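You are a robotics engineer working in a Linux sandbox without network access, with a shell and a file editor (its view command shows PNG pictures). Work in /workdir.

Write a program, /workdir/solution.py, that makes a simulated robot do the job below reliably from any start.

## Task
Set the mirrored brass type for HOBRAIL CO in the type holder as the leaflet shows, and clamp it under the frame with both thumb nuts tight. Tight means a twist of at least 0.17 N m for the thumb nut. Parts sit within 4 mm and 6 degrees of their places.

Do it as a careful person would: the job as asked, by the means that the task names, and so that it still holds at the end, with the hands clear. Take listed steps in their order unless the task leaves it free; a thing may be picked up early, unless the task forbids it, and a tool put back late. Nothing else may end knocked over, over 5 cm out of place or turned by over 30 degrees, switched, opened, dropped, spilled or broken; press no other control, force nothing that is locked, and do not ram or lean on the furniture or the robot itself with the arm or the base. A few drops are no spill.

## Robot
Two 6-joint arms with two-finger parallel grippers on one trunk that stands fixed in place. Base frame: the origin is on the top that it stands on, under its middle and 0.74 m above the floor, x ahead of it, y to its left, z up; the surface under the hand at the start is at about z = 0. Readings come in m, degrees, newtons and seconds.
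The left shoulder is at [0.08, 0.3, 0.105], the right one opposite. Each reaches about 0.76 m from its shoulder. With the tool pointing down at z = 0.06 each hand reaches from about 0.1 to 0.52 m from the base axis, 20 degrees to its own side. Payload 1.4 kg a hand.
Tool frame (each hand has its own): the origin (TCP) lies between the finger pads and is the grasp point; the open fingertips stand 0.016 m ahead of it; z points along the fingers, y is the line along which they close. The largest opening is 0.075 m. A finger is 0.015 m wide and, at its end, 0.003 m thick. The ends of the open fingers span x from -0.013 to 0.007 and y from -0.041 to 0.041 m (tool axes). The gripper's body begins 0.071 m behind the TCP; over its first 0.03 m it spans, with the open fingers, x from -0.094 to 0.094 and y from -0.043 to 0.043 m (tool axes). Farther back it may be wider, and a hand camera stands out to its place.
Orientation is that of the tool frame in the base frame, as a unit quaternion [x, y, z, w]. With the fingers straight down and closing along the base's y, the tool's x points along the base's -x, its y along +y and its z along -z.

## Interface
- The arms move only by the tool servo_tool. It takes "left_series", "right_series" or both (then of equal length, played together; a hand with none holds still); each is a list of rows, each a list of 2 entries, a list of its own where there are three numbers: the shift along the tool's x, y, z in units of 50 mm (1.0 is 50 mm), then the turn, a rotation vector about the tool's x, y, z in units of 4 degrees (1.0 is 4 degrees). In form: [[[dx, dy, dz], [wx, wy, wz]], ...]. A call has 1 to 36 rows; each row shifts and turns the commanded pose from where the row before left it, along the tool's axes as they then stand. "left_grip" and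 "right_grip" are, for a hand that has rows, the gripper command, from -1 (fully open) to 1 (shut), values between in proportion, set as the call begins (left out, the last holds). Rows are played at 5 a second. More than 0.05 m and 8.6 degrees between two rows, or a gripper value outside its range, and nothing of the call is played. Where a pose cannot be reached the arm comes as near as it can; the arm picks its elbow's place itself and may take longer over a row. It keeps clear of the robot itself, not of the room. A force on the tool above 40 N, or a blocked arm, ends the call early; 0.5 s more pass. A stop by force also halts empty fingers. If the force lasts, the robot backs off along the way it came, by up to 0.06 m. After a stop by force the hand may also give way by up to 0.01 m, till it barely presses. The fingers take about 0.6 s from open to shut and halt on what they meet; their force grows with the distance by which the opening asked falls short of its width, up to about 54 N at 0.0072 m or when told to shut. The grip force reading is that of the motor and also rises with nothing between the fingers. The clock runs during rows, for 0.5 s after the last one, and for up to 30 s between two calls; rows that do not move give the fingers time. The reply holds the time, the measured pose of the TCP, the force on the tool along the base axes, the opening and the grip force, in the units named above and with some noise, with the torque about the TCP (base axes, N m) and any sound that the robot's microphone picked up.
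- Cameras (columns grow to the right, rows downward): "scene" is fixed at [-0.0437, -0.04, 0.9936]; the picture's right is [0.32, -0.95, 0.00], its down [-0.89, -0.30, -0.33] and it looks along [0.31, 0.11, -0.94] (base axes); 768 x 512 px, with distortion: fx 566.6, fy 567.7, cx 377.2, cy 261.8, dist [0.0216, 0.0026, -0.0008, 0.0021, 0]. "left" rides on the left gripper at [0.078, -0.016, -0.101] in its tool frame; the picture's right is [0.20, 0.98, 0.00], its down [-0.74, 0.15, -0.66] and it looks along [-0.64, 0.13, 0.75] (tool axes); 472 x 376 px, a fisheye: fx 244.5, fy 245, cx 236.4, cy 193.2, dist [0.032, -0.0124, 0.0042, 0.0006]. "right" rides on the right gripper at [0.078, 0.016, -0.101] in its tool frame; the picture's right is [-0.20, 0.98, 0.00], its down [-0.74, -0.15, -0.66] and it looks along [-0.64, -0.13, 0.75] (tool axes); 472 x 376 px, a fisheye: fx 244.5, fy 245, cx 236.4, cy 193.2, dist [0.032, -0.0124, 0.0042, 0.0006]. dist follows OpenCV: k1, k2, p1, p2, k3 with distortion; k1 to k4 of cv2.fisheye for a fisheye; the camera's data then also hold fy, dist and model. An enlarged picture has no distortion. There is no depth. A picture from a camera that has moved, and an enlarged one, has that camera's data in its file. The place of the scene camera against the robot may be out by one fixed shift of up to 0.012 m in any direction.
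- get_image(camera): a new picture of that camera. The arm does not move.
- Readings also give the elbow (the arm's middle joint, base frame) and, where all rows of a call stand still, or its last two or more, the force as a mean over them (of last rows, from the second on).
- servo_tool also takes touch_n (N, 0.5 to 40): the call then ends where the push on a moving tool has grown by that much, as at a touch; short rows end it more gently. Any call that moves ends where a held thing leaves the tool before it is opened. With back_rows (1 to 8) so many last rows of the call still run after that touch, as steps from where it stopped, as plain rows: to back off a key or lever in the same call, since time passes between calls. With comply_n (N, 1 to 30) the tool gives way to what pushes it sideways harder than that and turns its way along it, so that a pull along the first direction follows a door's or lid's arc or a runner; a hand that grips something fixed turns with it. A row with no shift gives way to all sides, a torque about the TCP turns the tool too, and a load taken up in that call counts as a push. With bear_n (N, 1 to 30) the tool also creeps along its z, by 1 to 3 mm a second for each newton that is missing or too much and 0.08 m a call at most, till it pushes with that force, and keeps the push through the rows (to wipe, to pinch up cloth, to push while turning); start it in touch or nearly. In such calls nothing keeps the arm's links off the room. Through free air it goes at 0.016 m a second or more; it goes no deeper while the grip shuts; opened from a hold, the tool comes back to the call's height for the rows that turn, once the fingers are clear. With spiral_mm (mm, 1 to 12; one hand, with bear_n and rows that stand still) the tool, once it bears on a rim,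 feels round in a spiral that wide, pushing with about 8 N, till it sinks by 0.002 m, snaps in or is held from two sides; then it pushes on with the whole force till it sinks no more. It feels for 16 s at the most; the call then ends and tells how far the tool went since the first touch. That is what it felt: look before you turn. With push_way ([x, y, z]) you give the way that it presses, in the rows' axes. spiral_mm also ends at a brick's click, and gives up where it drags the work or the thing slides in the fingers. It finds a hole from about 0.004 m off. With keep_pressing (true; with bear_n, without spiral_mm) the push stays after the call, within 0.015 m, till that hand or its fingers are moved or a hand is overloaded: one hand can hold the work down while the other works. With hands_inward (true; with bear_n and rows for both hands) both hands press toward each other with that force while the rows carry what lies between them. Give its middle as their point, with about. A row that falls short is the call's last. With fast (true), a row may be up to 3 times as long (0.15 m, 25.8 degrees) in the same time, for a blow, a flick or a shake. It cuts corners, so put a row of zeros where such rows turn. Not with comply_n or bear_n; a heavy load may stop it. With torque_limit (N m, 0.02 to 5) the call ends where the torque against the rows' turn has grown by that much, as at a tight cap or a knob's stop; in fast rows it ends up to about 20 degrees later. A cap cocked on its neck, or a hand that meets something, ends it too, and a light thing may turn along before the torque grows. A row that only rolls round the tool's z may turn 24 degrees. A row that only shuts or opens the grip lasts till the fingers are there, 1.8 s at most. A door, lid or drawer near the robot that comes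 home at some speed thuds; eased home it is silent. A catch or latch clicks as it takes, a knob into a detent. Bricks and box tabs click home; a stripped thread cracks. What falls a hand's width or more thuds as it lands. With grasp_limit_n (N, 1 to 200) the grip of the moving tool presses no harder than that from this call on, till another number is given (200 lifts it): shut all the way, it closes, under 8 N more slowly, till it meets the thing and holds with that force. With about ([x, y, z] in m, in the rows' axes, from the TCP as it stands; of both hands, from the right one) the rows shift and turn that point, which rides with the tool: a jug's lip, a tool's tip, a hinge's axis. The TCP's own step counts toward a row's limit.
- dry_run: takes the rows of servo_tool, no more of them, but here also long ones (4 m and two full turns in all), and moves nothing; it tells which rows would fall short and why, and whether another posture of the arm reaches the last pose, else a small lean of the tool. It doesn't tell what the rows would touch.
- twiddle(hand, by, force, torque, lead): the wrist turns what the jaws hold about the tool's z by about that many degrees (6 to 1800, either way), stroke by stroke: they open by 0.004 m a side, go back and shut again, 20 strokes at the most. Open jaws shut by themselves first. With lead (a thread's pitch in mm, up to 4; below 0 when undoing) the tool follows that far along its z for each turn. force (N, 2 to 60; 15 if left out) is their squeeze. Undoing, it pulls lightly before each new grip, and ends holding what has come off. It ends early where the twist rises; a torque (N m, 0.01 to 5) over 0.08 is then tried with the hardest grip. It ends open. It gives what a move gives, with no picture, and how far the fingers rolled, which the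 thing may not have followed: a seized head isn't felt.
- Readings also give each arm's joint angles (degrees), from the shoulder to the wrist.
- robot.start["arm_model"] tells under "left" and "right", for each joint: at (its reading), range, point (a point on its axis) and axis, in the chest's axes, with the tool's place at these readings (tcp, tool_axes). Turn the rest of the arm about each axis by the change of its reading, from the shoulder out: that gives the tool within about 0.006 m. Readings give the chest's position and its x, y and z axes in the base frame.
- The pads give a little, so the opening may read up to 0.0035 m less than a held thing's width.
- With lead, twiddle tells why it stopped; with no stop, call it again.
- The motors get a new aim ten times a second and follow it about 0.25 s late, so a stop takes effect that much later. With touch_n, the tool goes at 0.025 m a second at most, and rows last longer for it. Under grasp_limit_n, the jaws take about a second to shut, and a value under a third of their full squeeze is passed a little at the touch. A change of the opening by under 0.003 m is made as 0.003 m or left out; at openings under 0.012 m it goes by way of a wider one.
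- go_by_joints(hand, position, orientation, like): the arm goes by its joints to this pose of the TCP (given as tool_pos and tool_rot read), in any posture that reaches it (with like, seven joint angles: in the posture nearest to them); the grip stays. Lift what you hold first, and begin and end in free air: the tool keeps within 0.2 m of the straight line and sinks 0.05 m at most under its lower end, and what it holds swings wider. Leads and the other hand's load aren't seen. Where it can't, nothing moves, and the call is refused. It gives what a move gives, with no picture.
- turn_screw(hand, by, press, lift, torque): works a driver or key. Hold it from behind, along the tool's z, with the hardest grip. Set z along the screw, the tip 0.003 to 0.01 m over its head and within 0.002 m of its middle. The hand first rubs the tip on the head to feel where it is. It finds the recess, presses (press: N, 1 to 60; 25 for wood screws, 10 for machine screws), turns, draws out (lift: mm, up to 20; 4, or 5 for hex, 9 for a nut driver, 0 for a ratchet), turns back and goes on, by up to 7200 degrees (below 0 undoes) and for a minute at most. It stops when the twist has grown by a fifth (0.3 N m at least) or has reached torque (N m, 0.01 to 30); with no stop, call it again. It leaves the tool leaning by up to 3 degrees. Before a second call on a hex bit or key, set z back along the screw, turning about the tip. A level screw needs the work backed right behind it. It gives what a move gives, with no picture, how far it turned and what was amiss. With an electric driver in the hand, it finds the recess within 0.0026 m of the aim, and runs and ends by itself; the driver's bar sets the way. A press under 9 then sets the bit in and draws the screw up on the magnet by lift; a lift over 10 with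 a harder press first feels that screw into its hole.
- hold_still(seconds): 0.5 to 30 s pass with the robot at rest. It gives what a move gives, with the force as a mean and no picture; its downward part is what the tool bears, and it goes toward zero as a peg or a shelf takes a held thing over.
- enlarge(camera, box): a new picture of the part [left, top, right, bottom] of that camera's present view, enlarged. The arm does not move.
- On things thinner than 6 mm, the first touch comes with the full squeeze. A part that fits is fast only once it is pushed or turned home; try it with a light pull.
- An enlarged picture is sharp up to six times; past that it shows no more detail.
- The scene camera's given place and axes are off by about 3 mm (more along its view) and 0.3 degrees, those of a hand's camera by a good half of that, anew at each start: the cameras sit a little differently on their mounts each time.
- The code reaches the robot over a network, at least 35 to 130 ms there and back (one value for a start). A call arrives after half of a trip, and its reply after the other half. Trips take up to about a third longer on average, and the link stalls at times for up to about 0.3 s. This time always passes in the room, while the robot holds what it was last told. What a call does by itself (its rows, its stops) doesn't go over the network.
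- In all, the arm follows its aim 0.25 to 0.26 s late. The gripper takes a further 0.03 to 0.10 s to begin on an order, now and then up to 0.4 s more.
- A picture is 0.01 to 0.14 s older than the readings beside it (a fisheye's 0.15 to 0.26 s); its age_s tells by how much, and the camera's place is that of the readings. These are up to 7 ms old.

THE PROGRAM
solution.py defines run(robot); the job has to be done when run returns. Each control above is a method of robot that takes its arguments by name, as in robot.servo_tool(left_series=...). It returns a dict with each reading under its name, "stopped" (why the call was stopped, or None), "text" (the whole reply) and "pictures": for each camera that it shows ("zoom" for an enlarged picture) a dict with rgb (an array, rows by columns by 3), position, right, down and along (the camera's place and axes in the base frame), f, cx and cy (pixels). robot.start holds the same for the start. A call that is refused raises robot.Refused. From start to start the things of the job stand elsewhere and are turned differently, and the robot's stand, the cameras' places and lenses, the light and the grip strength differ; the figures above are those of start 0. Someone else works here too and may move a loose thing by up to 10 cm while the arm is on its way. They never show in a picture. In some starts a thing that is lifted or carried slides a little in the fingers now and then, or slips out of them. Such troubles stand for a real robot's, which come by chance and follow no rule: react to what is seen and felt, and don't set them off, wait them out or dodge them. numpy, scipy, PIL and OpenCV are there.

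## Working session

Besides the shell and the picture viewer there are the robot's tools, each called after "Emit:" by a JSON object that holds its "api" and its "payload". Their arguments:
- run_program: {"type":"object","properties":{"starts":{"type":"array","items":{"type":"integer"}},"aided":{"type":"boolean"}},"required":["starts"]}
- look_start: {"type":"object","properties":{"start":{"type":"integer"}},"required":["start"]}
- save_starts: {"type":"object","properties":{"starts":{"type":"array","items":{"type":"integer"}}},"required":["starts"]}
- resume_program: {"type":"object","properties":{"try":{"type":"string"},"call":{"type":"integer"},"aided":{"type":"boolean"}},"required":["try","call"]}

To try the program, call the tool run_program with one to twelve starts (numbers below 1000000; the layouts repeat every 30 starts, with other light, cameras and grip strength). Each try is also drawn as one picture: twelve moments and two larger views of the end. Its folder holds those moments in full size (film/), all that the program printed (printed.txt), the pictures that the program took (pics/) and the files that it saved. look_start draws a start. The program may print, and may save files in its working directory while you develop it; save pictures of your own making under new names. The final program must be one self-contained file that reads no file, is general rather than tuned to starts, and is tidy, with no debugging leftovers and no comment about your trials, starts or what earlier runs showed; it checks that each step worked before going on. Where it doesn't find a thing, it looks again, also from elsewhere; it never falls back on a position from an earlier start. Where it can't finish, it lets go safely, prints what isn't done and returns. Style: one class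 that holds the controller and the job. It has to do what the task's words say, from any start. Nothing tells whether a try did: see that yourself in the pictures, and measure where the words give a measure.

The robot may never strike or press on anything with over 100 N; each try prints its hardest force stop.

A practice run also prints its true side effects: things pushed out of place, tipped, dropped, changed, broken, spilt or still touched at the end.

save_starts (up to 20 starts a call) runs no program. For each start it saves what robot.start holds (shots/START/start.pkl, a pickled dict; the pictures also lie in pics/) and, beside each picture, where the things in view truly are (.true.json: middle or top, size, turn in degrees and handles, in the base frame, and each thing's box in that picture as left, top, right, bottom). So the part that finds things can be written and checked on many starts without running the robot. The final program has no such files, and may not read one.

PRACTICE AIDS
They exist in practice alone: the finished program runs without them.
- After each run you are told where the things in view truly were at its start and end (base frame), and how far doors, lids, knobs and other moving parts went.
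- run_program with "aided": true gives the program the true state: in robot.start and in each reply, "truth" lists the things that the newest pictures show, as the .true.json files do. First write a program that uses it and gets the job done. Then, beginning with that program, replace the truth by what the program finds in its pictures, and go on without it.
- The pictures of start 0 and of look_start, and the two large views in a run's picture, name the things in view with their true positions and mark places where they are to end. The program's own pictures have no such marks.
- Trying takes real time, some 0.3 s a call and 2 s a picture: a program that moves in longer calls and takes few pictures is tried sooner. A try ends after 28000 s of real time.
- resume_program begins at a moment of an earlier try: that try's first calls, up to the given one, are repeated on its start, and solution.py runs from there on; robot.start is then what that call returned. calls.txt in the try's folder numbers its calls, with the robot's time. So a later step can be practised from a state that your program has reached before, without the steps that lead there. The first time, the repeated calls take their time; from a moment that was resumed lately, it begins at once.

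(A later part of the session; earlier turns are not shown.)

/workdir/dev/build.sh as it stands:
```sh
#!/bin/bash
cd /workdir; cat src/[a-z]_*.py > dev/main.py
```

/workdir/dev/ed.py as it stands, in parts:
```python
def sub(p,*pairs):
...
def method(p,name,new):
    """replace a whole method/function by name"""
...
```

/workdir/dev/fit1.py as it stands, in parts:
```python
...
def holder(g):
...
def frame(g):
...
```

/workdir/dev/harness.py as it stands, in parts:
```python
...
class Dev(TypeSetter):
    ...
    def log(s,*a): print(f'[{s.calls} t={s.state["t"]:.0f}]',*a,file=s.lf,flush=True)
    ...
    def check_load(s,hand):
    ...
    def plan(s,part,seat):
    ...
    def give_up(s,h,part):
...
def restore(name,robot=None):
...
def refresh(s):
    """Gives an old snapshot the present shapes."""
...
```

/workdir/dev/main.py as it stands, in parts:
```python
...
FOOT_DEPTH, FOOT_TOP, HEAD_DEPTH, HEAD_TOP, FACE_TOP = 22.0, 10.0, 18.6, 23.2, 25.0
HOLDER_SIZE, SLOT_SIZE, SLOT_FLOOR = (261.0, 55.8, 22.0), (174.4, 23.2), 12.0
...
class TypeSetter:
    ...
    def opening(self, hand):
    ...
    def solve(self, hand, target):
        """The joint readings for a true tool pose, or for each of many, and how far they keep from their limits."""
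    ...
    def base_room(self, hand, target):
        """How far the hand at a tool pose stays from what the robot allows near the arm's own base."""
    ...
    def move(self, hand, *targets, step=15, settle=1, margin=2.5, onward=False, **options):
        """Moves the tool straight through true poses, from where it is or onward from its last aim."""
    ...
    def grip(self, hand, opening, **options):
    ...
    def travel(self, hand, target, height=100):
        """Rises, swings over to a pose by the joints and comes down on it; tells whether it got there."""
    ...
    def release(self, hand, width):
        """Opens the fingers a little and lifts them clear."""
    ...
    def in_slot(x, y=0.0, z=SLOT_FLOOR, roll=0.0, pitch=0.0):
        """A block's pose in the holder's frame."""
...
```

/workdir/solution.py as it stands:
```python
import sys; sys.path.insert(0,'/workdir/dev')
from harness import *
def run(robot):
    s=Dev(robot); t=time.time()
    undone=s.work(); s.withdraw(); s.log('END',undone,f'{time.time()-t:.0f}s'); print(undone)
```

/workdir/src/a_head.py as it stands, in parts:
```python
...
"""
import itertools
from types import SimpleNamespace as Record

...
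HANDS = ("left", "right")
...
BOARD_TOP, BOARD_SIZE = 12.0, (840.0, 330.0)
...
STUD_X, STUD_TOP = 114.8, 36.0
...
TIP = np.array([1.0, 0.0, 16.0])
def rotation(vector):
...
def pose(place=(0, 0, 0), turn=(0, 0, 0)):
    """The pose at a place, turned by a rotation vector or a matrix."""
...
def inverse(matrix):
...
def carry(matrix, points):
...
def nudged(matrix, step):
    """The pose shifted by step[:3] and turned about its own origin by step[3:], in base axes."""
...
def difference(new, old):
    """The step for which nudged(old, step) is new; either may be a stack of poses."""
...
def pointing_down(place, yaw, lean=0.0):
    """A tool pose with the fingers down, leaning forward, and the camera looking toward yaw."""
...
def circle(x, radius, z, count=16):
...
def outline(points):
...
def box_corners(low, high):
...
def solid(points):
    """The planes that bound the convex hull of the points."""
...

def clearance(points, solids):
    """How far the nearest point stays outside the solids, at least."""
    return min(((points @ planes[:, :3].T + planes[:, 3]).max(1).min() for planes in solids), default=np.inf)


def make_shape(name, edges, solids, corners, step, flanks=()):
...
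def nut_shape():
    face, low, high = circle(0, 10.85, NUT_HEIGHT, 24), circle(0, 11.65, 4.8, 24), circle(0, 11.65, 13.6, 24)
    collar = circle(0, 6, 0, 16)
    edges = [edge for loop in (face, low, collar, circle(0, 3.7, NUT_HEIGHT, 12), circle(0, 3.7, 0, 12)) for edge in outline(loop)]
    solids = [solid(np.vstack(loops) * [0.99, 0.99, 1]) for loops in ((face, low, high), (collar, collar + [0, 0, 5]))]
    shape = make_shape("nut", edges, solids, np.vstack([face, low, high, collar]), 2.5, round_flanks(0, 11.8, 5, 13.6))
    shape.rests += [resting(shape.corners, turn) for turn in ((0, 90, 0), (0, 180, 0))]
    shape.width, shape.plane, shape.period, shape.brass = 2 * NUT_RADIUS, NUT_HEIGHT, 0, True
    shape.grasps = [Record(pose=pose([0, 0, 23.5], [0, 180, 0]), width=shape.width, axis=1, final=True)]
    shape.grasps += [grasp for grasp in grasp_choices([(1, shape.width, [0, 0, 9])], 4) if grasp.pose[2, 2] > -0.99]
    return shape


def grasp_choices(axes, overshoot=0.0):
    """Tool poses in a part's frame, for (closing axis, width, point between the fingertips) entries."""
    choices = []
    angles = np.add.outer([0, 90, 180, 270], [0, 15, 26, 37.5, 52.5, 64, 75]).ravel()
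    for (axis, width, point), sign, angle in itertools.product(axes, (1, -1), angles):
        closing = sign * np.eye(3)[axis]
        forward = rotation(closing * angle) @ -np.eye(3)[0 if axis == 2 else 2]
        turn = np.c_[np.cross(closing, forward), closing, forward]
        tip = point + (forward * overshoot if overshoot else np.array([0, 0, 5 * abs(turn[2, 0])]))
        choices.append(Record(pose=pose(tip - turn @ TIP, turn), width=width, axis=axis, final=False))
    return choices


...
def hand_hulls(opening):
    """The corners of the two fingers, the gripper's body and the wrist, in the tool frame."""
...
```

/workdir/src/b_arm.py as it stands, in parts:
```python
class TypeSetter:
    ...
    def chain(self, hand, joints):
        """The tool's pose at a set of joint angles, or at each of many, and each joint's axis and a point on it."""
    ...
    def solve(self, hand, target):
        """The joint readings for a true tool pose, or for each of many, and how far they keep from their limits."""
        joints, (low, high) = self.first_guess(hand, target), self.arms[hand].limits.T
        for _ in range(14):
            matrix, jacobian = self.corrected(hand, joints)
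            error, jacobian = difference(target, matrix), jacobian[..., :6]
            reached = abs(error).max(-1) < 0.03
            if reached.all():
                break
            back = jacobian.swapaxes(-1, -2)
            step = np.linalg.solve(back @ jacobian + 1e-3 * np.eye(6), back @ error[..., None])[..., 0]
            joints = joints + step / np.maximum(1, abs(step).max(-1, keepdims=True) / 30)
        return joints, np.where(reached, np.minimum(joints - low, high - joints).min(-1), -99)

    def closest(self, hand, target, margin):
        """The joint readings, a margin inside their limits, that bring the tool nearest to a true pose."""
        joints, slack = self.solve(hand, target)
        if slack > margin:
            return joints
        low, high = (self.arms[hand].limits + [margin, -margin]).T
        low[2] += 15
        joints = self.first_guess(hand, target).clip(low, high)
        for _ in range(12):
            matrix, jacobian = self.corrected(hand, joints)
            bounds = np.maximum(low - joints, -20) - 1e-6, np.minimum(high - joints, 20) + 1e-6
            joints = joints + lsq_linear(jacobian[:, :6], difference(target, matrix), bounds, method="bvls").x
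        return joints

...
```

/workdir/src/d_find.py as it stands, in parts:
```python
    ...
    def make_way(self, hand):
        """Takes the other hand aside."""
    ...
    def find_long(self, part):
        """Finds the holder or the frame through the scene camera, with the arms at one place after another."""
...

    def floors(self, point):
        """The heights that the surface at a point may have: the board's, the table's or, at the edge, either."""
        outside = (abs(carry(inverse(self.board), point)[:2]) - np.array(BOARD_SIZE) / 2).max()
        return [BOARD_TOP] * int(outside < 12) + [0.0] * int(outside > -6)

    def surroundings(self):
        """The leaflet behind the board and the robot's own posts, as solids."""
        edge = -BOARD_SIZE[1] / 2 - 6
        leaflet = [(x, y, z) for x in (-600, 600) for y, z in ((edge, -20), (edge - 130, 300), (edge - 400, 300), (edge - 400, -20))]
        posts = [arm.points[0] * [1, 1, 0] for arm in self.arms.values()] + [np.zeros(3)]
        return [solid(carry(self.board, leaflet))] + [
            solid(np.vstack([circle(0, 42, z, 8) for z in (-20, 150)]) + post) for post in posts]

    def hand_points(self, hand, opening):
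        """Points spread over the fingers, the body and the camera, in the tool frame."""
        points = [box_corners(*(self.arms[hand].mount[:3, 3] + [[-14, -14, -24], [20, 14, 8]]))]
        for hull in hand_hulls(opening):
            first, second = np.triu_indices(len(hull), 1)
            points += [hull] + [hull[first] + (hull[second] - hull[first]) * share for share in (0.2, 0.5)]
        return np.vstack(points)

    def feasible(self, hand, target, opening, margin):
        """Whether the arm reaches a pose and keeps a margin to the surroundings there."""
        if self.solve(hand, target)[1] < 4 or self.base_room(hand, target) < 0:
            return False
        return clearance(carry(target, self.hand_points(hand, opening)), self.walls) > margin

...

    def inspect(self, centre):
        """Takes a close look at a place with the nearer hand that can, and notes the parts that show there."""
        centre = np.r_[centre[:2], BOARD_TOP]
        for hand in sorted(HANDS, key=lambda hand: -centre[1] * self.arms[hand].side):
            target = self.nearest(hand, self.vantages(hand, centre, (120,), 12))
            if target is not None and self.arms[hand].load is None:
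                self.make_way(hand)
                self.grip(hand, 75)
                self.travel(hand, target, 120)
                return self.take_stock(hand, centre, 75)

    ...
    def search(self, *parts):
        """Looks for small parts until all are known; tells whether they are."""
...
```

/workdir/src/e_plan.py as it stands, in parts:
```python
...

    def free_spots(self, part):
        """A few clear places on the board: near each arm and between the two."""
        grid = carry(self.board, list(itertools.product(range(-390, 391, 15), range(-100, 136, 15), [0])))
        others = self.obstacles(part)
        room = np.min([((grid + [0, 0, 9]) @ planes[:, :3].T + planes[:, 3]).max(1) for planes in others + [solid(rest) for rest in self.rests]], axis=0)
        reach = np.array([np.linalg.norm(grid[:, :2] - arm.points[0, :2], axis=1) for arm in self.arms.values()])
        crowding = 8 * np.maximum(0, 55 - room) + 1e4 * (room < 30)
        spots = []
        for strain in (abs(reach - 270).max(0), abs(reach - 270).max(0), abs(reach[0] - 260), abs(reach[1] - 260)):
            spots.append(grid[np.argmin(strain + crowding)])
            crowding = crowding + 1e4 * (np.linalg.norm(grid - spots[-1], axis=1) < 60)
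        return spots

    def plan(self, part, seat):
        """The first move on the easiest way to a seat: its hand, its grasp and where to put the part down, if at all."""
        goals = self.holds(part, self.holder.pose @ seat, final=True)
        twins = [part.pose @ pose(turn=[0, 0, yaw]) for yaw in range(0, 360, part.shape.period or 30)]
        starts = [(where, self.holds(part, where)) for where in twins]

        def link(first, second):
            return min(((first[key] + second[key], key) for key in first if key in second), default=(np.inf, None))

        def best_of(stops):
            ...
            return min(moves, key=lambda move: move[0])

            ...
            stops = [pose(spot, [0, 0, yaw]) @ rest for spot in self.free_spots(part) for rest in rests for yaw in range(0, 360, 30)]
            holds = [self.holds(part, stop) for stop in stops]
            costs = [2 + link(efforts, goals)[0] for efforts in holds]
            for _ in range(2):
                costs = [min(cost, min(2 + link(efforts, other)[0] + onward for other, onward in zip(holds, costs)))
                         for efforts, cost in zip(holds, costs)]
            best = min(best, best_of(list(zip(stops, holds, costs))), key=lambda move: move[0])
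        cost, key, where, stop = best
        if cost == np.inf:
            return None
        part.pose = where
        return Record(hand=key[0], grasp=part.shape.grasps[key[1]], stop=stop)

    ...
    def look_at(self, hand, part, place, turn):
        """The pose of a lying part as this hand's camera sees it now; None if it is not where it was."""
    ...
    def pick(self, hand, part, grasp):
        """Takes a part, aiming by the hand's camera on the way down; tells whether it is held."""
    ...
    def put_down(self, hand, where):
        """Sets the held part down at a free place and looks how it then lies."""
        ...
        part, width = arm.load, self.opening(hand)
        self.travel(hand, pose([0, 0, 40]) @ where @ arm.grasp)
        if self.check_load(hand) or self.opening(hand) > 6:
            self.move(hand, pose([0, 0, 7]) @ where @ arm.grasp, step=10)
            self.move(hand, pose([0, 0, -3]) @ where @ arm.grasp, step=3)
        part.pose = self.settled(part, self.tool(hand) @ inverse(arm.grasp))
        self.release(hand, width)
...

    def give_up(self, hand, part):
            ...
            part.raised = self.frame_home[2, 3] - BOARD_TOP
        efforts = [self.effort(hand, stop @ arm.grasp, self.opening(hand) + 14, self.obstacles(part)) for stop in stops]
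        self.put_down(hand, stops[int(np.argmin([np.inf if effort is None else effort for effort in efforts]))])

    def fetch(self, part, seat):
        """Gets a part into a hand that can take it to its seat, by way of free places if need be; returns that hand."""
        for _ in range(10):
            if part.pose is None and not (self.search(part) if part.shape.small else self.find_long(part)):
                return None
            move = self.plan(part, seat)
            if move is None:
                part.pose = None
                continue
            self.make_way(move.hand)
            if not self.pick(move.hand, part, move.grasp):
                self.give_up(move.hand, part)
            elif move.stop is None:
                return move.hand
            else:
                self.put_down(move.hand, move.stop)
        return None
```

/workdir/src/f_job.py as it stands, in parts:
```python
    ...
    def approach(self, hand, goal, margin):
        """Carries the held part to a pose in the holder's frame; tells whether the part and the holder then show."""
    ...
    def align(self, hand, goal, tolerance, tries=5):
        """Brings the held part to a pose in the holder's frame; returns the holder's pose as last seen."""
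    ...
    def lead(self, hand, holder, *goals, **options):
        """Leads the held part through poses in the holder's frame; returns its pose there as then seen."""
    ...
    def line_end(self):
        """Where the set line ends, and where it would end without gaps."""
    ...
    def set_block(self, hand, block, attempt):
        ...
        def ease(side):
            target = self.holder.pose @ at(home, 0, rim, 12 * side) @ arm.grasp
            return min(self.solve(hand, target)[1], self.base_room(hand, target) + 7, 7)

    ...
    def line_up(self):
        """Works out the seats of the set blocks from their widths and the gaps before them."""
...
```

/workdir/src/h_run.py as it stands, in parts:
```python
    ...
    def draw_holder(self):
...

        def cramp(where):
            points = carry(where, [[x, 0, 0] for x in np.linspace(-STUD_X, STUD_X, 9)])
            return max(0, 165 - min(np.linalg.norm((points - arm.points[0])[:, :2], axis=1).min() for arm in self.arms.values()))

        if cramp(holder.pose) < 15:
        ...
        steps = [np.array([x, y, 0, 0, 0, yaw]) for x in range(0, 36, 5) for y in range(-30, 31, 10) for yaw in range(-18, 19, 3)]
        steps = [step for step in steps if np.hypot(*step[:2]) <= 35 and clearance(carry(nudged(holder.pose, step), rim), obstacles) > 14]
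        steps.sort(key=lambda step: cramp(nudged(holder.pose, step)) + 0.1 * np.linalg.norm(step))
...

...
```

```bash
cd /workdir; cat >> src/a_head.py <<'E'
@functools.cache
def hand_points(opening):
    """Points spread over the fingers, the body, the camera and the wrist, in the tool frame."""
    left, right, _, wrist = hand_hulls(opening)
    points = [list(itertools.product(np.linspace(-94, 94, 18), np.linspace(-43, 43, 9), [-71])),
              list(itertools.product([-94, 98], np.linspace(-43, 43, 9), [-101])), box_corners((64, -30, -125), (98, 30, -93)), wrist]
    for hull in (left, right):
        edges = {tuple(sorted(edge)) for face in ConvexHull(hull).simplices for edge in outline(face)}
        points += [np.linspace(hull[a], hull[b], int(np.linalg.norm(hull[a] - hull[b]) / 11) + 2) for a, b in edges]
    return np.unique(np.vstack(points), axis=0)


E
python3 - <<'E'
import sys; sys.path.insert(0,'dev')
from ed import *
sub('src/a_head.py',('import itertools\n','import functools\nimport itertools\n'),
('''    shape.grasps = [Record(pose=pose([0, 0, 23.5], [0, 180, 0]), width=shape.width, axis=1, final=True)]
    shape.grasps += [grasp for grasp in grasp_choices([(1, shape.width, [0, 0, 9])], 4) if grasp.pose[2, 2] > -0.99]
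''','''    plumb = Record(pose=pose([0, 0, 23.5], [0, 180, 0]), width=shape.width, final=True)
    leaning = [grasp for grasp in grasp_choices([(1, shape.width, [0, 0, 9])], 3.5) if grasp.pose[1, 1] > 0 and grasp.pose[2, 2] > -0.99]
    shape.grasps = [Record(pose=pose(turn=[0, 0, yaw]) @ grasp.pose, width=grasp.width, axis=1, final=grasp.final)
                    for yaw in range(0, 360, 30) for grasp in [plumb] + leaning]
'''))
method('src/d_find.py','hand_points','')
sub('src/d_find.py',('self.hand_points(hand, opening)','hand_points(opening)'))
method('src/e_plan.py','effort','''
    def efforts(self, hand, targets, openings, obstacles):
        """How awkward each tool pose is among the obstacles; infinite where it can't be taken."""
        slacks = np.minimum(self.solve(hand, targets)[1], self.solve(hand, pose([0, 0, 42]) @ targets)[1] + 3)
        result, board = np.full(len(targets), np.inf), inverse(self.board)
        for i in np.flatnonzero(slacks >= 5):
            points = carry(targets[i], hand_points(openings[i]))
            low = points[points[:, 2] < max(60, points[:, 2].min() + 1)]
            ground = (low[:, 2] - BOARD_TOP * (abs(carry(board, low)[:, :2]) < np.array(BOARD_SIZE) / 2 + 3).all(1)).min()
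            room = min(clearance(points, self.walls) - 5, clearance(low, obstacles), ground + 1, self.base_room(hand, targets[i]) + 2)
            if room >= 2:
                lean = np.degrees(np.arccos(min(1, -targets[i, 2, 2])))
                misses = sum(np.linalg.norm(difference(targets[i], miss)) < 14 for miss in self.arms[hand].misses)
                result[i] = (lean / 25) ** 2 + 6 / slacks[i] + 2 / room + 2 * misses ** 2
        return result

    @staticmethod
    def eased(part, where, grasp):
        """Where to let go of a part that is to lie at a pose: a hand that would lean far lets it fall the last degrees."""
        tool = where @ grasp
        lean = np.degrees(np.arctan2(tool[2, 0], -tool[2, 2]))
        tilted = nudged(where, np.r_[0, 0, 0, -tool[:3, 1] * np.sign(lean) * np.clip(abs(lean) - 30, 0, 15)])
        before, after = carry(where, part.shape.corners), carry(tilted, part.shape.corners)
        return pose([*(before - after).mean(0)[:2], before[:, 2].min() - after[:, 2].min()]) @ tilted
''')
method('src/e_plan.py','holds','''
    def holds(self, part, where, purpose="take", skew=np.eye(4)):
        """The effort of each (hand, grasp number) that can take a part at a pose, lay it there or set it in the holder."""
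        targets = where @ np.array([grasp.pose for grasp in part.shape.grasps])
        numbers = np.flatnonzero((targets[:, 2, 2] < -0.58) & (abs(targets[:, 2, 1]) < 0.16))
        grasps = {number: part.shape.grasps[number] for number in numbers if part.shape.grasps[number].final or purpose != "set"}
        if not grasps:
            return {}
        targets = np.array([(self.eased(part, where, grasp.pose) if purpose == "lay" else where) @ grasp.pose @ skew
                            for grasp in grasps.values()])
        openings = [grasp.width + 14 for grasp in grasps.values()]
        obstacles = [planes for planes in self.obstacles(part) if purpose != "set" and clearance(where[None, :3, 3], [planes]) < 170]
        return {(hand, number): effort for hand in HANDS
                for number, effort in zip(grasps, self.efforts(hand, targets, openings, obstacles)) if effort < np.inf}
''')
sub('src/e_plan.py',('seat, final=True)','seat, "set")'),
('''            holds = [self.holds(part, stop) for stop in stops]
            costs = [2 + link(efforts, goals)[0] for efforts in holds]
            for _ in range(2):
                costs = [min(cost, min(2 + link(efforts, other)[0] + onward for other, onward in zip(holds, costs)))
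                         for efforts, cost in zip(holds, costs)]
            best = min(best, best_of(list(zip(stops, holds, costs))), key=lambda move: move[0])
''','''            takes, lays = ([self.holds(part, stop, purpose) for stop in stops] for purpose in ("take", "lay"))
            remaining = dict(goals)
            for _ in range(4):
                costs = [2 + link(efforts, remaining)[0] for efforts in takes]
                for efforts, cost in zip(lays, costs):
                    remaining.update({key: effort + cost for key, effort in efforts.items() if effort + cost < remaining.get(key, np.inf)})
            best = min(best, best_of(list(zip(stops, lays, costs))), key=lambda move: move[0])
'''),
('''        efforts = [self.effort(hand, stop @ arm.grasp, self.opening(hand) + 14, self.obstacles(part)) for stop in stops]
        self.put_down(hand, stops[int(np.argmin([np.inf if effort is None else effort for effort in efforts]))])
''','''        targets = np.array([self.eased(part, stop, arm.grasp) @ arm.grasp for stop in stops])
        efforts = self.efforts(hand, targets, [round(self.opening(hand)) + 14] * len(stops), self.obstacles(part))
        self.put_down(hand, stops[int(np.argmin(efforts))])
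'''))
E
dev/build.sh; cat > dev/t_p.py <<'E'
import sys; sys.path.insert(0,'/workdir/dev')
from harness import *
import glob
def last(run): return refresh(restore(sorted(glob.glob(f'runs/{run}/snap*.pkl'),key=lambda f:int(f.split('snap')[1][:-4]))[-1]))
print(hand_points(30).shape)
s=last('026_start0'); nut=s.nuts[0]
for rest in (0,1,2):
    nut.pose=pose([364,-109,12],[0,0,40])@nut.shape.rests[rest]
    s.plan(nut,pose([-STUD_X,0,STUD_TOP]))
for run,name in (('026_start14','_'),('026_start2','H')):
    s=last(run); b=[p for p in s.blocks if p.shape.name==name][0]
    print(b.pose.round(2))
    for rz in (0,-20,20,-30,30):
        for rx in (0,-15,15,-25,25):
            sk=pose(TIP,[rx,0,rz])@pose(-TIP)
            h=s.holds(b,b.pose,skew=sk)
            if h: k=min(h,key=h.get); print(rz,rx,len(h),k,round(h[k],1),(b.pose@b.shape.grasps[k[1]].pose)[:3,2].round(2))
E
python3 dev/t_p.py
```

```text
(426, 3)
[839 t=1114] PLAN nut [ 364. -109.   12.] ('right', 1, array([-0.,  0., -1.]), (array([223.,   5.,  12.]), array([0., 0., 1.]))) 6.6s
[839 t=1114] PLAN nut [ 358. -114.   24.] ('right', 1, array([1., 0., 0.]), (array([ 272., -151.,   24.]), array([-1.,  0.,  0.]))) 20.2s
[839 t=1114] PLAN nut [ 364. -109.   27.] None 20.3s
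[[ -0.    -0.23  -0.97 151.58]
 [  0.    -0.97   0.23 278.92]
 [ -1.     0.     0.     6.5 ]
 [  0.     0.     0.     1.  ]]
[[   0.89   -0.45    0.    137.83]
 [   0.45    0.89    0.   -316.  ]
 [   0.      0.      1.     12.  ]
 [   0.      0.      0.      1.  ]]
0 25 1 ('left', np.int64(81)) 4.0 [ 0.27 -0.54 -0.79]
-20 0 1 ('right', np.int64(3)) 3.8 [-0.54 -0.27 -0.79]
-20 25 1 ('right', np.int64(59)) 4.4 [-0.27  0.54 -0.79]
20 -15 1 ('right', np.int64(3)) 3.7 [-0.54 -0.27 -0.79]
-30 15 1 ('right', np.int64(59)) 3.6 [-0.27  0.54 -0.79]
-30 25 1 ('right', np.int64(59)) 3.4 [-0.27  0.54 -0.79]
30 -15 1 ('right', np.int64(3)) 3.6 [-0.54 -0.27 -0.79]
```

```bash
cd /workdir; python3 - <<'E'
import sys; sys.path.insert(0,'dev')
from ed import *
method('src/b_arm.py','base_room','''
    def base_room(self, hand, joints):
        """How far the hand, at these joint readings, stays from what the robot allows near the arm's own base."""
        arm = self.arms[hand]
        balls = (self.chain(hand, joints)[0] @ [[88, -19, -19], [-16 * arm.side, 33, -33], [-84, -63, -63], [1, 1, 1]]).swapaxes(-1, -2)
        distances = np.hypot(np.linalg.norm(balls[..., :2] - arm.points[0, :2], axis=-1), np.maximum(0, balls[..., 2] - 110))
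        return (distances - [82, 113, 113]).min(-1)
''')
sub('src/b_arm.py',('''        return joints, np.where(reached, np.minimum(joints - low, high - joints).min(-1), -99)''',
'''        slack = np.minimum(np.minimum(joints - low, high - joints).min(-1), self.base_room(hand, joints) + 5)
        return joints, np.where(reached, slack, -99)'''),
('''        if slack > margin:
''','''        if slack > margin:
'''))
sub('src/d_find.py',(' or self.base_room(hand, target) < 0:',':'),('[1] < 4:','[1] < 5:'))
sub('src/e_plan.py',(', self.base_room(hand, targets[i]) + 2)',')'))
sub('src/f_job.py',('min(self.solve(hand, target)[1], self.base_room(hand, target) + 7, 7)','min(self.solve(hand, target)[1], 7)'))
sub('src/a_head.py',('''tip = point + (forward * overshoot if overshoot else np.array([0, 0, 5 * abs(turn[2, 0])]))''','''tip = point + forward * [overshoot, 0, 0] + [0, 0, rise * abs(turn[2, 0])]'''),
('def grasp_choices(axes, overshoot=0.0):','def grasp_choices(axes, overshoot=0.0, rise=5.0):'),('[0, 0, 9])], 3.5)','[0, 0, 8.5])], 4.5, 0)'))
E
dev/build.sh; cat > dev/t_p2.py <<'E'
import sys; sys.path.insert(0,'/workdir/dev')
from harness import *
import glob
def last(run): return refresh(restore(sorted(glob.glob(f'runs/{run}/snap*.pkl'),key=lambda f:int(f.split('snap')[1][:-4]))[-1]))
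for run,name in (('026_start14','_'),('026_start2','H')):
    s=last(run); b=[p for p in s.blocks if p.shape.name==name][0]
    mid=carry(b.pose,b.shape.corners).mean(0); print(mid, carry(inverse(s.board),mid),[a.errors[9:] for a in s.arms.values()])
    P=[(az,ln,ro) for az in range(0,360,15) for ln in (0,12,24,36,48) for ro in range(0,360,15) if ln or not az]
    T=np.array([pose(mid,rotation([0,0,az])@rotation([0,180-ln,0])@rotation([0,0,ro]))@pose(-TIP) for az,ln,ro in P])
    for h in HANDS:
        J,sl=s.solve(h,T); print(h,'ik ok',(sl>5).sum(),'of',len(T))
        for op in (0,34):
            e=s.efforts(h,T,[op]*len(T),s.obstacles(b)); o=np.argsort(e)[:int(min(8,np.isfinite(e).sum()))]
            print('  open',op,np.isfinite(e).sum(),[(P[i],round(e[i],1),round(T[i,2,1],1)) for i in o])
E
python3 dev/t_p2.py | sed 's/np.float64//g'
```

```text
[141.06 281.38   6.5 ] [179.31 195.68  -5.5 ] [array([-0.39,  4.25,  1.  ]), array([5.03, 4.62, 0.73])]
left ik ok 145 of 2328
  open 0 27 [((120, 36, 105), (3.0), (0.6)), ((195, 36, 255), (3.0), (-0.6)), ((135, 36, 105), (3.0), (0.6)), ((150, 36, 225), (3.1), (-0.4)), ((165, 36, 240), (3.1), (-0.5)), ((135, 36, 210), (3.1), (-0.3)), ((180, 36, 255), (3.1), (-0.6)), ((210, 36, 255), (3.1), (-0.6))]
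  open 34 0 []
right ik ok 309 of 2328
  open 0 38 [((105, 36, 90), (2.5), (0.6)), ((120, 36, 90), (2.6), (0.6)), ((105, 36, 75), (2.6), (0.6)), ((120, 36, 105), (2.6), (0.6)), ((90, 36, 60), (2.6), (0.5)), ((105, 36, 60), (2.6), (0.5)), ((75, 36, 45), (2.7), (0.4)), ((90, 36, 45), (2.7), (0.4))]
  open 34 0 []
[ 137.83 -315.96   28.89] [-291.79  153.69   16.89] [array([11.43, -0.24,  0.42]), array([ 2.11, -3.25,  0.17])]
left ik ok 184 of 2328
  open 0 8 [((255, 48, 300), (3.9), (-0.6)), ((240, 48, 270), (4.0), (-0.7)), ((240, 48, 285), (4.0), (-0.7)), ((255, 48, 285), (4.1), (-0.7)), ((240, 48, 300), (4.2), (-0.6)), ((255, 48, 315), (4.2), (-0.5)), ((225, 48, 45), (4.4), (0.5)), ((225, 48, 60), (4.9), (0.6))]
  open 34 8 [((255, 48, 315), (4.2), (-0.5)), ((225, 48, 45), (4.4), (0.5)), ((255, 48, 300), (4.4), (-0.6)), ((240, 48, 270), (4.5), (-0.7)), ((255, 48, 285), (4.6), (-0.7)), ((240, 48, 300), (4.7), (-0.6)), ((240, 48, 285), (4.7), (-0.7)), ((225, 48, 60), (5.1), (0.6))]
right ik ok 94 of 2328
  open 0 11 [((165, 36, 180), (3.4), (0.0)), ((150, 36, 210), (3.5), (-0.3)), ((180, 36, 195), (3.5), (-0.2)), ((150, 36, 180), (3.5), (0.0)), ((180, 36, 150), (3.5), (0.3)), ((165, 36, 195), (3.6), (-0.2)), ((165, 36, 210), (3.7), (-0.3)), ((150, 36, 195), (3.7), (-0.2))]
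  open 34 11 [((165, 36, 180), (3.4), (0.0)), ((150, 36, 210), (3.5), (-0.3)), ((180, 36, 195), (3.5), (-0.2)), ((150, 36, 180), (3.5), (0.0)), ((180, 36, 150), (3.5), (0.3)), ((165, 36, 195), (3.6), (-0.2)), ((165, 36, 210), (3.7), (-0.3)), ((150, 36, 195), (3.7), (-0.2))]
```

```bash
cd /workdir; python3 - <<'E'
import sys; sys.path.insert(0,'dev')
from ed import *
method('src/a_head.py','clearance','''
def clearance(points, solids):
    """How far each point stays outside the solids, at least."""
    return np.min([(points @ planes[:, :3].T + planes[:, 3]).max(1) for planes in solids] + [np.full(len(points), 999)], axis=0)
''')
sub('src/d_find.py',('hand_points(opening)), self.walls) > margin','hand_points(opening)), self.walls).min() > margin'),
('''        outside = (abs(carry(inverse(self.board), point)[:2]) - np.array(BOARD_SIZE) / 2).max()
        return''','''        outside = self.off_board(point)
        return'''),
('''    def floors(self''','''    def off_board(self, points):
        """How far points lie beyond the board's edge; negative on the board."""
        return (abs(carry(inverse(self.board), points)[..., :2]) - np.array(BOARD_SIZE) / 2).max(-1)

    def floors(self'''))
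method('src/d_find.py','surroundings','''
    def surroundings(self):
        """The leaflet behind the board and the robot's own posts and base plates, as solids."""
        edge = -BOARD_SIZE[1] / 2 - 6
        leaflet = [(x, y, z) for x in (-600, 600) for y, z in ((edge, -20), (edge - 130, 300), (edge - 400, 300), (edge - 400, -20))]
        bases = [arm.points[0] * [1, 1, 0] for arm in self.arms.values()]
        posts = [np.vstack([circle(0, 42, z, 8) for z in (-20, 150)]) + base for base in bases + [np.zeros(3)]]
        plates = [box_corners((-36, -100, -20), (36, 100, 12)) + base for base in bases]
        return [solid(corners) for corners in [carry(self.board, leaflet)] + posts + plates]
''')
sub('src/e_plan.py',('result, board = np.full(len(targets), np.inf), inverse(self.board)','result = np.full(len(targets), np.inf)'),
('''            ground = (low[:, 2] - BOARD_TOP * (abs(carry(board, low)[:, :2]) < np.array(BOARD_SIZE) / 2 + 3).all(1)).min()
            room = min(clearance(points, self.walls) - 5, clearance(low, obstacles), ground + 1)
''','''            ground = low[:, 2] - BOARD_TOP * (self.off_board(low) < 3)
            room = min(clearance(points, self.walls).min() - 5, clearance(low, obstacles).min(), ground.min() + 1)
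'''),('clearance(where[None, :3, 3], [planes]) < 170','clearance(where[None, :3, 3], [planes])[0] < 170'),
('''        others = self.obstacles(part)
        room = np.min([((grid + [0, 0, 9]) @ planes[:, :3].T + planes[:, 3]).max(1) for planes in others + [solid(rest) for rest in self.rests]], axis=0)
        reach = np.array([np.linalg.norm(grid[:, :2] - arm.points[0, :2], axis=1) for arm in self.arms.values()])
''','''        room, reach = clearance(grid + [0, 0, 9], self.obstacles(part) + [solid(rest) for rest in self.rests]), self.reaches(grid)
'''),
('''    def free_spots(''','''    def reaches(self, points):
        """The distances of points from the two arms' bases."""
        return np.array([np.linalg.norm(points[:, :2] - arm.points[0, :2], axis=1) for arm in self.arms.values()])

    def free_spots('''),
('''        if cost == np.inf:
            return None
''','''        if cost > 30:
            return None
'''),('2 * misses ** 2','misses ** 3'),
('''    def fetch(''','''    def rake(self, part):
        """Pushes a part that no grasp can take toward more room, with the fingertips."""
        corners, obstacles = carry(part.pose, part.shape.corners), self.obstacles(part)
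        middle = np.r_[corners.mean(0)[:2], corners[:, 2].min() + 6]
        tracks = [middle + np.outer([-28, 0, 22, 44, 60], rotation([0, 0, bearing])[:, 0]) for bearing in range(0, 360, 20)]
        slants = [pointing_down([0, 0, 0], yaw, lean) @ pose(turn=[0, 0, roll]) @ pose(-TIP) for lean in (0, 20, 36, 46)
                  for yaw in range(0, 360 if lean else 1, 20) for roll in range(0, 360, 20)]

        def crowding(track):
            edge = self.off_board(track[1:]) * (1 if middle[2] < BOARD_TOP else -1)
            room = np.minimum(clearance(track[1:] + [0, 0, 3], obstacles + self.walls), edge)
            blocked = room.min() < min(17, room[0] - 1)
            return 1e3 * blocked + max(0, 200 - self.reaches(track[-1:]).min()) + 2 * max(0, 40 - room[-1]) + 5 * self.random.random()

        for track, hand in itertools.product(sorted(tracks, key=crowding)[:9], sorted(HANDS, key=lambda hand: -middle[1] * self.arms[hand].side)):
            options, costs = np.array(slants), np.zeros(len(slants))
            for point, among in ((track[0], self.obstacles()), (track[1], obstacles), (track[3], obstacles)):
                if len(options):
                    costs += self.efforts(hand, pose(point) @ options, [6] * len(options), among)
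                    options, costs = options[costs < np.inf], costs[costs < np.inf]
            if len(options):
                slant, before = options[np.argmin(costs)], carry(part.pose, part.shape.corners.mean(0))
                self.make_way(hand)
                self.grip(hand, 30)
                self.travel(hand, pose(track[0] + [0, 0, 42]) @ slant)
                self.move(hand, pose(track[0] + [0, 0, 25]) @ slant, step=8)
                seen = self.look_at(hand, part, 4, 4)
                if seen is not None:
                    self.grip(hand, 6)
                    shift = carry(seen, part.shape.corners.mean(0)) - before
                    self.move(hand, *[pose(point + shift) @ slant for point in track[:4]], step=4, touch_n=15)
                    self.shift(hand, [0, 0, 42], step=10)
                    self.arms[hand].misses.append(pose(track[0]) @ slant)
                break
        part.pose = None

    def fetch('''))
method('src/e_plan.py','fetch','''
    def fetch(self, part, seat):
        """Gets a part into a hand that can take it to its seat, by way of free places if need be; returns that hand."""
        for _ in range(25):
            if part.pose is None and not (self.search(part) if part.shape.small else self.find_long(part)):
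                return None
            move = self.plan(part, seat)
            if move is None and part.shape.small:
                self.rake(part)
                continue
            if move is None:
                part.pose = None
                continue
            self.make_way(move.hand)
            target = part.pose @ move.grasp.pose
            if not self.pick(move.hand, part, move.grasp):
                self.arms[move.hand].misses.append(target)
                self.give_up(move.hand, part)
            elif move.stop is None:
                return move.hand
            else:
                self.put_down(move.hand, move.stop)
        return None
''')
sub('src/e_plan.py',('''        self.travel(hand, pose([0, 0, 40]) @ where @ arm.grasp)
        if self.check_load(hand) or self.opening(hand) > 6:
            self.move(hand, pose([0, 0, 7]) @ where @ arm.grasp, step=10)
            self.move(hand, pose([0, 0, -3]) @ where @ arm.grasp, step=3)
''','''        self.travel(hand, pose([0, 0, 40]) @ self.eased(part, where, arm.grasp) @ arm.grasp)
        if self.check_load(hand) or self.opening(hand) > 6:
            target = self.eased(part, where, arm.grasp) @ arm.grasp
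            self.move(hand, pose([0, 0, 7]) @ target, step=10)
            self.move(hand, pose([0, 0, -3]) @ target, step=3)
'''))
sub('src/h_run.py',('rim), obstacles) > 14]','rim), obstacles).min() > 14]'),
('''            points = carry(where, [[x, 0, 0] for x in np.linspace(-STUD_X, STUD_X, 9)])
            return max(0, 165 - min(np.linalg.norm((points - arm.points[0])[:, :2], axis=1).min() for arm in self.arms.values()))
''','''            return max(0, 165 - self.reaches(carry(where, [[x, 0, 0] for x in np.linspace(-STUD_X, STUD_X, 9)])).min())
'''))
E
dev/build.sh; cat > dev/t_p.py <<'E'
import sys; sys.path.insert(0,'/workdir/dev')
from harness import *
import glob
def last(run): return refresh(restore(sorted(glob.glob(f'runs/{run}/snap*.pkl'),key=lambda f:int(f.split('snap')[1][:-4]))[-1]))
s=last('026_start0'); nut=s.nuts[0]
for rest in (1,2):
    nut.pose=pose([364,-109,12],[0,0,40])@nut.shape.rests[rest]
    s.plan(nut,pose([-STUD_X,0,STUD_TOP]))
class Stop(Exception): pass
for run,name in (('026_start14','_'),('026_start2','H')):
    s=last(run); b=[p for p in s.blocks if p.shape.name==name][0]
    s.plan(b,s.in_slot(0))
    s.make_way=s.grip=s.travel=s.shift=lambda *a,**k:None; s.look_at=lambda h,p,*a:p.pose
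    s.move=lambda h,*T,**k: print(h,[carry(t,TIP).round() for t in T],T[0][:3,2].round(2),T[0][:3,1].round(2))
    t=time.time(); s.rake(b); print(time.time()-t)
E
python3 dev/t_p.py
```

```text
[839 t=1114] PLAN nut [ 358. -114.   24.] ('right', 1, array([1., 0., 0.]), (array([ 272., -151.,   24.]), array([-1.,  0.,  0.]))) 20.1s
[839 t=1114] PLAN nut [ 364. -109.   27.] ('right', 1, array([0.61, 0.  , 0.79]), (array([ 268., -152.,   24.]), array([-1.,  0.,  0.]))) 21.2s
[550 t=792] PLAN _ [152. 279.   6.] None 20.6s
right [array([155., 306.,  31.])] [-0.1   0.58 -0.81] [-0.97  0.11  0.2 ]
right [array([155., 306.,   6.]), array([141., 281.,   6.]), array([130., 262.,   6.]), array([119., 243.,   6.])] [-0.1   0.58 -0.81] [-0.97  0.11  0.2 ]
2.846238136291504
[166 t=341] PLAN H [ 138. -316.   12.] None 22.8s
3.2043018341064453
```

```bash
cd /workdir; cat > dev/t_p2.py <<'E'
import sys; sys.path.insert(0,'/workdir/dev')
from harness import *
import glob
def last(run): return refresh(restore(sorted(glob.glob(f'runs/{run}/snap*.pkl'),key=lambda f:int(f.split('snap')[1][:-4]))[-1]))
s=last('026_start2'); b=s.blocks[0]
mid=carry(b.pose,b.shape.corners).mean(0); print(mid,s.off_board(mid))
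P=[(az,ln,ro) for az in range(0,360,15) for ln in (0,12,24,36,42,48) for ro in range(0,360,15) if ln or not az]
S=np.array([pose(turn=rotation([0,0,az])@rotation([0,180-ln,0])@rotation([0,0,ro]))@pose(-TIP) for az,ln,ro in P])
for z in (18,24,30):
  for be in (0,40,60,80,100,260,280,300):
    d=rotation([0,0,be])[:,0]; r=[]
    for h in HANDS:
        e=[s.efforts(h,pose(np.r_[mid[:2],z]+d*k)@S,[6]*len(S),s.obstacles() if k<0 else s.obstacles(b)) for k in (-26,0,40)]
        r.append([int(np.isfinite(x).sum()) for x in e+[sum(e)]])
    print(z,be,r)
E
python3 dev/t_p2.py | sed 's/np.float64//g'
```

```text
[ 137.83 -315.96   28.89] -11.312293461806036
18 0 [[0, 3, 19, 0], [0, 27, 193, 0]]
18 40 [[0, 3, 52, 0], [0, 27, 158, 0]]
18 60 [[0, 3, 59, 0], [3, 27, 115, 0]]
18 80 [[0, 3, 50, 0], [37, 27, 68, 11]]
18 100 [[0, 3, 46, 0], [70, 27, 24, 9]]
18 260 [[33, 3, 0, 0], [44, 27, 64, 10]]
18 280 [[25, 3, 0, 0], [13, 27, 102, 6]]
18 300 [[18, 3, 0, 0], [1, 27, 144, 1]]
24 0 [[0, 10, 43, 0], [0, 28, 193, 0]]
24 40 [[0, 10, 88, 0], [0, 28, 129, 0]]
24 60 [[0, 10, 105, 0], [9, 28, 85, 2]]
24 80 [[0, 10, 95, 0], [48, 28, 54, 10]]
24 100 [[0, 10, 89, 0], [65, 28, 26, 7]]
24 260 [[62, 10, 0, 0], [40, 28, 67, 9]]
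24 280 [[50, 10, 0, 0], [17, 28, 94, 8]]
24 300 [[34, 10, 2, 0], [2, 28, 135, 1]]
30 0 [[0, 14, 54, 0], [0, 9, 161, 0]]
30 40 [[0, 14, 97, 0], [0, 9, 89, 0]]
30 60 [[0, 14, 113, 0], [5, 9, 47, 2]]
30 80 [[0, 14, 108, 0], [21, 9, 25, 2]]
30 100 [[0, 14, 99, 0], [32, 9, 6, 0]]
30 260 [[73, 14, 0, 0], [19, 9, 27, 3]]
30 280 [[60, 14, 0, 0], [3, 9, 51, 1]]
30 300 [[41, 14, 2, 0], [0, 9, 99, 0]]
```

```bash
cd /workdir; python3 - <<'E'
import sys; sys.path.insert(0,'dev')
from ed import *
method('src/e_plan.py','rake','''
    def sweeps(self, part):
        """Yields ways to push a part toward more room, best first: a hand, the tip's start and end, and the tool's slant."""
        corners, obstacles = carry(part.pose, part.shape.corners), self.obstacles(part)
        middle = np.r_[corners.mean(0)[:2], corners[:, 2].min() + 6]
        slants = np.array([pointing_down([0, 0, 0], yaw, lean) @ pose(turn=[0, 0, roll]) @ pose(-TIP) for lean in (0, 20, 36, 45)
                           for yaw in range(0, 360 if lean else 1, 15) for roll in range(0, 360, 15)])
        tracks = []
        for bearing in range(0, 360, 20):
            track = middle + np.outer([-27, 0, 20, 40, 56], rotation([0, 0, bearing])[:, 0])
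            edge = self.off_board(track[1:]) * (1 if middle[2] < BOARD_TOP else -1)
            room = np.minimum(clearance(track[1:] + [0, 0, 3], obstacles + self.walls), edge)
            if room.min() > min(17, room[0] - 1.5):
                crowding = max(0, 200 - self.reaches(track[-1:]).min()) + 2 * max(0, 40 - room[-1])
                tracks.append((crowding + 10 * self.random.random(), track))
        for (_, track), hand in itertools.product(sorted(tracks, key=lambda entry: entry[0]), self.nearer_first(middle)):
            options, costs = slants, np.zeros(len(slants))
            for point, among in ((track[0], self.obstacles()), (track[1], obstacles), (track[3], obstacles)):
                if len(options):
                    costs += self.efforts(hand, pose(point) @ options, [6] * len(options), among)
                    options, costs = options[costs < 40], costs[costs < 40]
            if len(options):
                yield hand, track[0], track[3], options[np.argmin(costs)]

    def rake(self, part):
        """Pushes a part that no grasp can take a little way with the fingertips."""
        for hand, start, end, slant in itertools.islice(self.sweeps(part), 1):
            before = part.pose
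            self.arms[hand].misses.append(pose(start) @ slant)
            self.make_way(hand)
            self.grip(hand, 40)
            self.travel(hand, pose(start + [0, 0, 42]) @ slant)
            seen = self.look_at(hand, part, 4, 4)
            if seen is not None:
                shift = (seen - before)[:3, 3]
                self.grip(hand, 6)
                self.move(hand, *[pose(point + shift) @ slant for point in (start, end)], step=4, touch_n=20)
                self.shift(hand, [0, 0, 42], step=10)
        part.pose = None
''')
sub('src/d_find.py',('sorted(HANDS, key=lambda hand: -centre[1] * self.arms[hand].side)','self.nearer_first(centre)'),
('''    def inspect(''','''    @staticmethod
    def nearer_first(point):
        return HANDS if point[1] > 0 else HANDS[::-1]

    def inspect('''))
E
dev/build.sh; sed -i 's/^for rest in (1,2):/for rest in ():/; s/^    s.plan(b,s.in_slot(0))//' dev/t_p.py; python3 dev/t_p.py
```

```text
right [array([155., 305.,   6.]), array([121., 247.,   6.])] [ 0.    0.59 -0.81] [-0.97  0.21  0.15]
5.481892824172974
right [array([ 133., -343.,   18.]), array([ 145., -277.,   18.])] [-0.57  0.15 -0.81] [ 0.45  0.88 -0.15]
6.629410266876221
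```

```bash
cd /workdir; python3 - <<'E'
import sys; sys.path.insert(0,'dev')
from ed import *
method('src/f_job.py','set_block','''
    def tip_in(self, hand, start, entry, side):
        """Tips the held block into the slot, one edge first; returns the holder's pose if the block got in."""
        at, rim, roll, offset, pitch = self.in_slot, HOLDER_SIZE[2], 12 * side, 3 * side, 2 * (entry != start)
        holder = self.align(hand, at(start, offset, 29, roll), [2.5, 1.3, 2, 2, 2, 1])
        if holder is None:
            return None
        low = rim - 1.5
        now = self.lead(hand, holder, at(entry, offset, 28.5, roll, pitch), at(entry, offset, low, roll, pitch))
        while now is not None and now[2, 3] > rim - 0.3 and low > rim - 6:
            low -= 2
            now = self.lead(hand, holder, at(entry, offset, low, roll, pitch), onward=True)
        across = at(entry, -9 * side, low - 1, roll, pitch)
        now = self.lead(hand, holder, across, across, at(entry, -8 * side, low - 6, roll * 0.8, pitch),
                        at(entry, -3 * side, low - 9, 0, 2), at(entry, 0, low - 12, 0, 2), onward=True)
        if now is not None and now[2, 3] > rim - 4 and abs(now[1, 3]) < 1.5:
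            shake = [at(start + x, y, low - 15, 0, 2) for x, y in ((0, 4), (2, 0), (0, -4), (-2, 0), (0, 0))]
            now = self.lead(hand, holder, *shake, onward=True)
        if now is not None and now[2, 3] < rim - 3 and abs(now[1, 3]) < 1.8:
            return holder
        self.move(hand, holder @ at(start, 0, 38) @ self.arms[hand].grasp, step=5, onward=True)
        return None

    def set_block(self, hand, block, attempt):
        """Puts the held block in the slot and slides it against the line."""
        arm, half, at = self.arms[hand], block.shape.width / 2, self.in_slot
        end, packed = self.line_end()
        home, tight = packed + half, SLOT_SIZE[0] / 2 - end - 2 * half < 14
        start = end + half + (5 if tight else 8)

        def ease(side):
            return min(7, self.solve(hand, self.holder.pose @ at(home, 0, HOLDER_SIZE[2], 12 * side) @ arm.grasp)[1])

        side = max((1, -1) if attempt % 2 else (-1, 1), key=ease)
        if not self.approach(hand, at(start, 3 * side, 60, 12 * side), 60):
            return False
        if not 11 < carry(arm.grasp, TIP)[2] < 21 or arm.grasp[2, 2] > -0.75:
            return False
        self.move(hand, self.holder.pose @ at(start, 3 * side, 44, 12 * side) @ arm.grasp, step=8)
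        if self.align(hand, at(start, 3 * side, 43, 12 * side), [2.5, 2.5, 4, 2, 2, 1.5]) is None:
            return False
        holder = self.tip_in(hand, start, home - 5 if tight else start, side)
        if holder is None:
            return False
        for push in (9, 14, 19):
            now = self.lead(hand, holder, at(home - push, 0, SLOT_FLOOR + 2, 0, 2), onward=True)
            if now is None or now[0, 3] < home + 1.5:
                break
        now = self.lead(hand, holder, at(home - push + 3, 0, SLOT_FLOOR - 5, 0, 2), at(home - push + 4, 0, SLOT_FLOOR - 2, 0, 1), onward=True)
        if now is None or now[2, 3] > SLOT_FLOOR + 7.5 or abs(now[1, 3]) > 1.8 or now[0, 3] > end + half + 5:
            self.move(hand, holder @ at(start, 0, 45) @ arm.grasp, step=5, onward=True)
            return False
        block.seat = at(home)
        self.line_up()
        self.release(hand, HEAD_DEPTH)
        return True
''')
E
dev/build.sh; cat > dev/bench.py <<'E'
import sys,glob; sys.path.insert(0,'/workdir/dev')
from harness import *
SNAPS=[l.strip() for l in open('/workdir/dev/snaps.txt') if l.strip()]
def pick_snap(robot):
    best=min(SNAPS,key=lambda f:abs(pickle.load(open('/workdir/runs/'+f,'rb'))['state']['t']-robot.start['t']))
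    s=refresh(restore('/workdir/runs/'+best,robot)); s.log('SNAP',best); return s
def run(robot):
    s=pick_snap(robot)
    block=[b for b in s.blocks if b.seat is None][0]
    hand=s.fetch(block,s.in_slot(s.line_end()[0]+block.shape.width/2+2,0,16))
    rel=s.release; n=0
    for k in range(6):
        s.release=lambda h,w: s.move(h,pose([0,0,30])@s.tool(h),step=4)
        n+=s.set_block(hand,block,k); block.seat=None
        if s.opening(hand)<6: break
    print(block.shape.name,hand,n,'of',k+1)
E
cp dev/bench.py solution.py; for r in 026_start0 025_start12 026_start14 026_start3; do echo $r; grep -E "^\[.*(SET.*True)" runs/$r/dbg.txt | awk '{printf "%s%s ",$4,$1}'; echo; ls runs/$r | grep snap | sed 's/snap//; s/.pkl//' | sort -n | tr '\n' ' '; echo; done
```

```text
026_start0
H[228 O[295 B[365 R[429 A[529 I[603 L[644 _[681 C[763 O[798 
88 108 230 297 367 431 531 605 646 683 765 800 839 
025_start12
H[163 O[195 B[335 R[475 A[538 I[577 L[689 _[732 C[764 O[809 
105 165 197 337 477 540 579 691 734 766 811 897 1010 
026_start14
H[125 O[251 B[288 R[365 A[398 I[506 L[548 
87 127 253 290 367 400 508 550 
026_start3
H[108 O[146 B[185 R[224 A[263 I[301 L[359 _[393 C[429 O[529 
78 110 148 187 226 265 303 361 395 431 531 567 665 
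```

```bash
cd /workdir; printf "026_start0/snap108.pkl\n025_start12/snap197.pkl\n026_start14/snap400.pkl\n026_start3/snap431.pkl\n" > dev/snaps.txt
```

```text
(no output)
```

Emit:
{"api": "resume_program", "payload": {"try": "026_start0", "call": 108, "aided": true}}

```text
start 0: the program ran to its end; ended at 360 s after 159 calls; force stops 0; side effects: type is still touched; picture: runs/027_start0/film.png
truly, at the start (base frame, m): type holder middle [0.192, 0.244, 0.03], turned 107.0 degrees; letter h block middle [0.193, -0.185, 0.024], turned -17.0 degrees; letter o block middle [0.322, 0.369, 0.024], turned -70.0 degrees; letter b block middle [0.385, -0.223, 0.024], turned -55.0 degrees; letter r block middle [0.383, 0.391, 0.024], turned 51.0 degrees; letter a block middle [0.29, 0.28, 0.024], turned -90.0 degrees; letter i block middle [0.302, 0.118, 0.024], turned -47.0 degrees; letter l block middle [0.425, -0.069, 0.024], turned -108.0 degrees; spacer block middle [0.29, 0.335, 0.024], turned -90.0 degrees; letter c block middle [0.282, -0.284, 0.024], turned 66.0 degrees; letter o block middle [0.431, 0.247, 0.024], turned 80.0 degrees; clamp frame middle [0.38, 0.09, 0.024], turned -90.0 degrees; thumb nut middle [0.431, 0.177, 0.02], turned -98.0 degrees; thumb nut middle [0.333, -0.109, 0.02], turned -6.0 degrees; type board middle [0.345, 0.09, 0.01], turned -90.0 degrees; blue t-shirt middle [0.282, -0.519, 0.032], its own corners (two of the hem, then the upper outer ends) [[0.361, -0.515, 0.001], [0.289, -0.523, 0.001], [0.233, -0.421, 0.001], [0.337, -0.596, 0.001]], the middle of its top edge [0.198, -0.497, 0.005], 20% lying open
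truly, at the end (base frame, m): type holder middle [0.22, 0.246, 0.03], turned 89.0 degrees; letter h block middle [0.219, 0.177, 0.049], turned 90.0 degrees; letter o block middle [0.322, 0.369, 0.024], turned -70.0 degrees; letter b block middle [0.385, -0.223, 0.024], turned -55.0 degrees; letter r block middle [0.383, 0.391, 0.024], turned 51.0 degrees; letter a block middle [0.29, 0.28, 0.024], turned -90.0 degrees; letter i block middle [0.302, 0.118, 0.024], turned -47.0 degrees; letter l block middle [0.425, -0.069, 0.024], turned -108.0 degrees; spacer block middle [0.29, 0.335, 0.024], turned -90.0 degrees; letter c block middle [0.282, -0.284, 0.024], turned 66.0 degrees; letter o block middle [0.431, 0.247, 0.024], turned 80.0 degrees; clamp frame middle [0.38, 0.09, 0.024], turned -90.0 degrees; thumb nut middle [0.431, 0.177, 0.02], turned -98.0 degrees; thumb nut middle [0.333, -0.109, 0.02], turned -6.0 degrees; type board middle [0.345, 0.09, 0.01], turned -90.0 degrees; type leaflet middle [0.619, 0.1, 0.133], turned -90.0 degrees
H right 5 of 6
```

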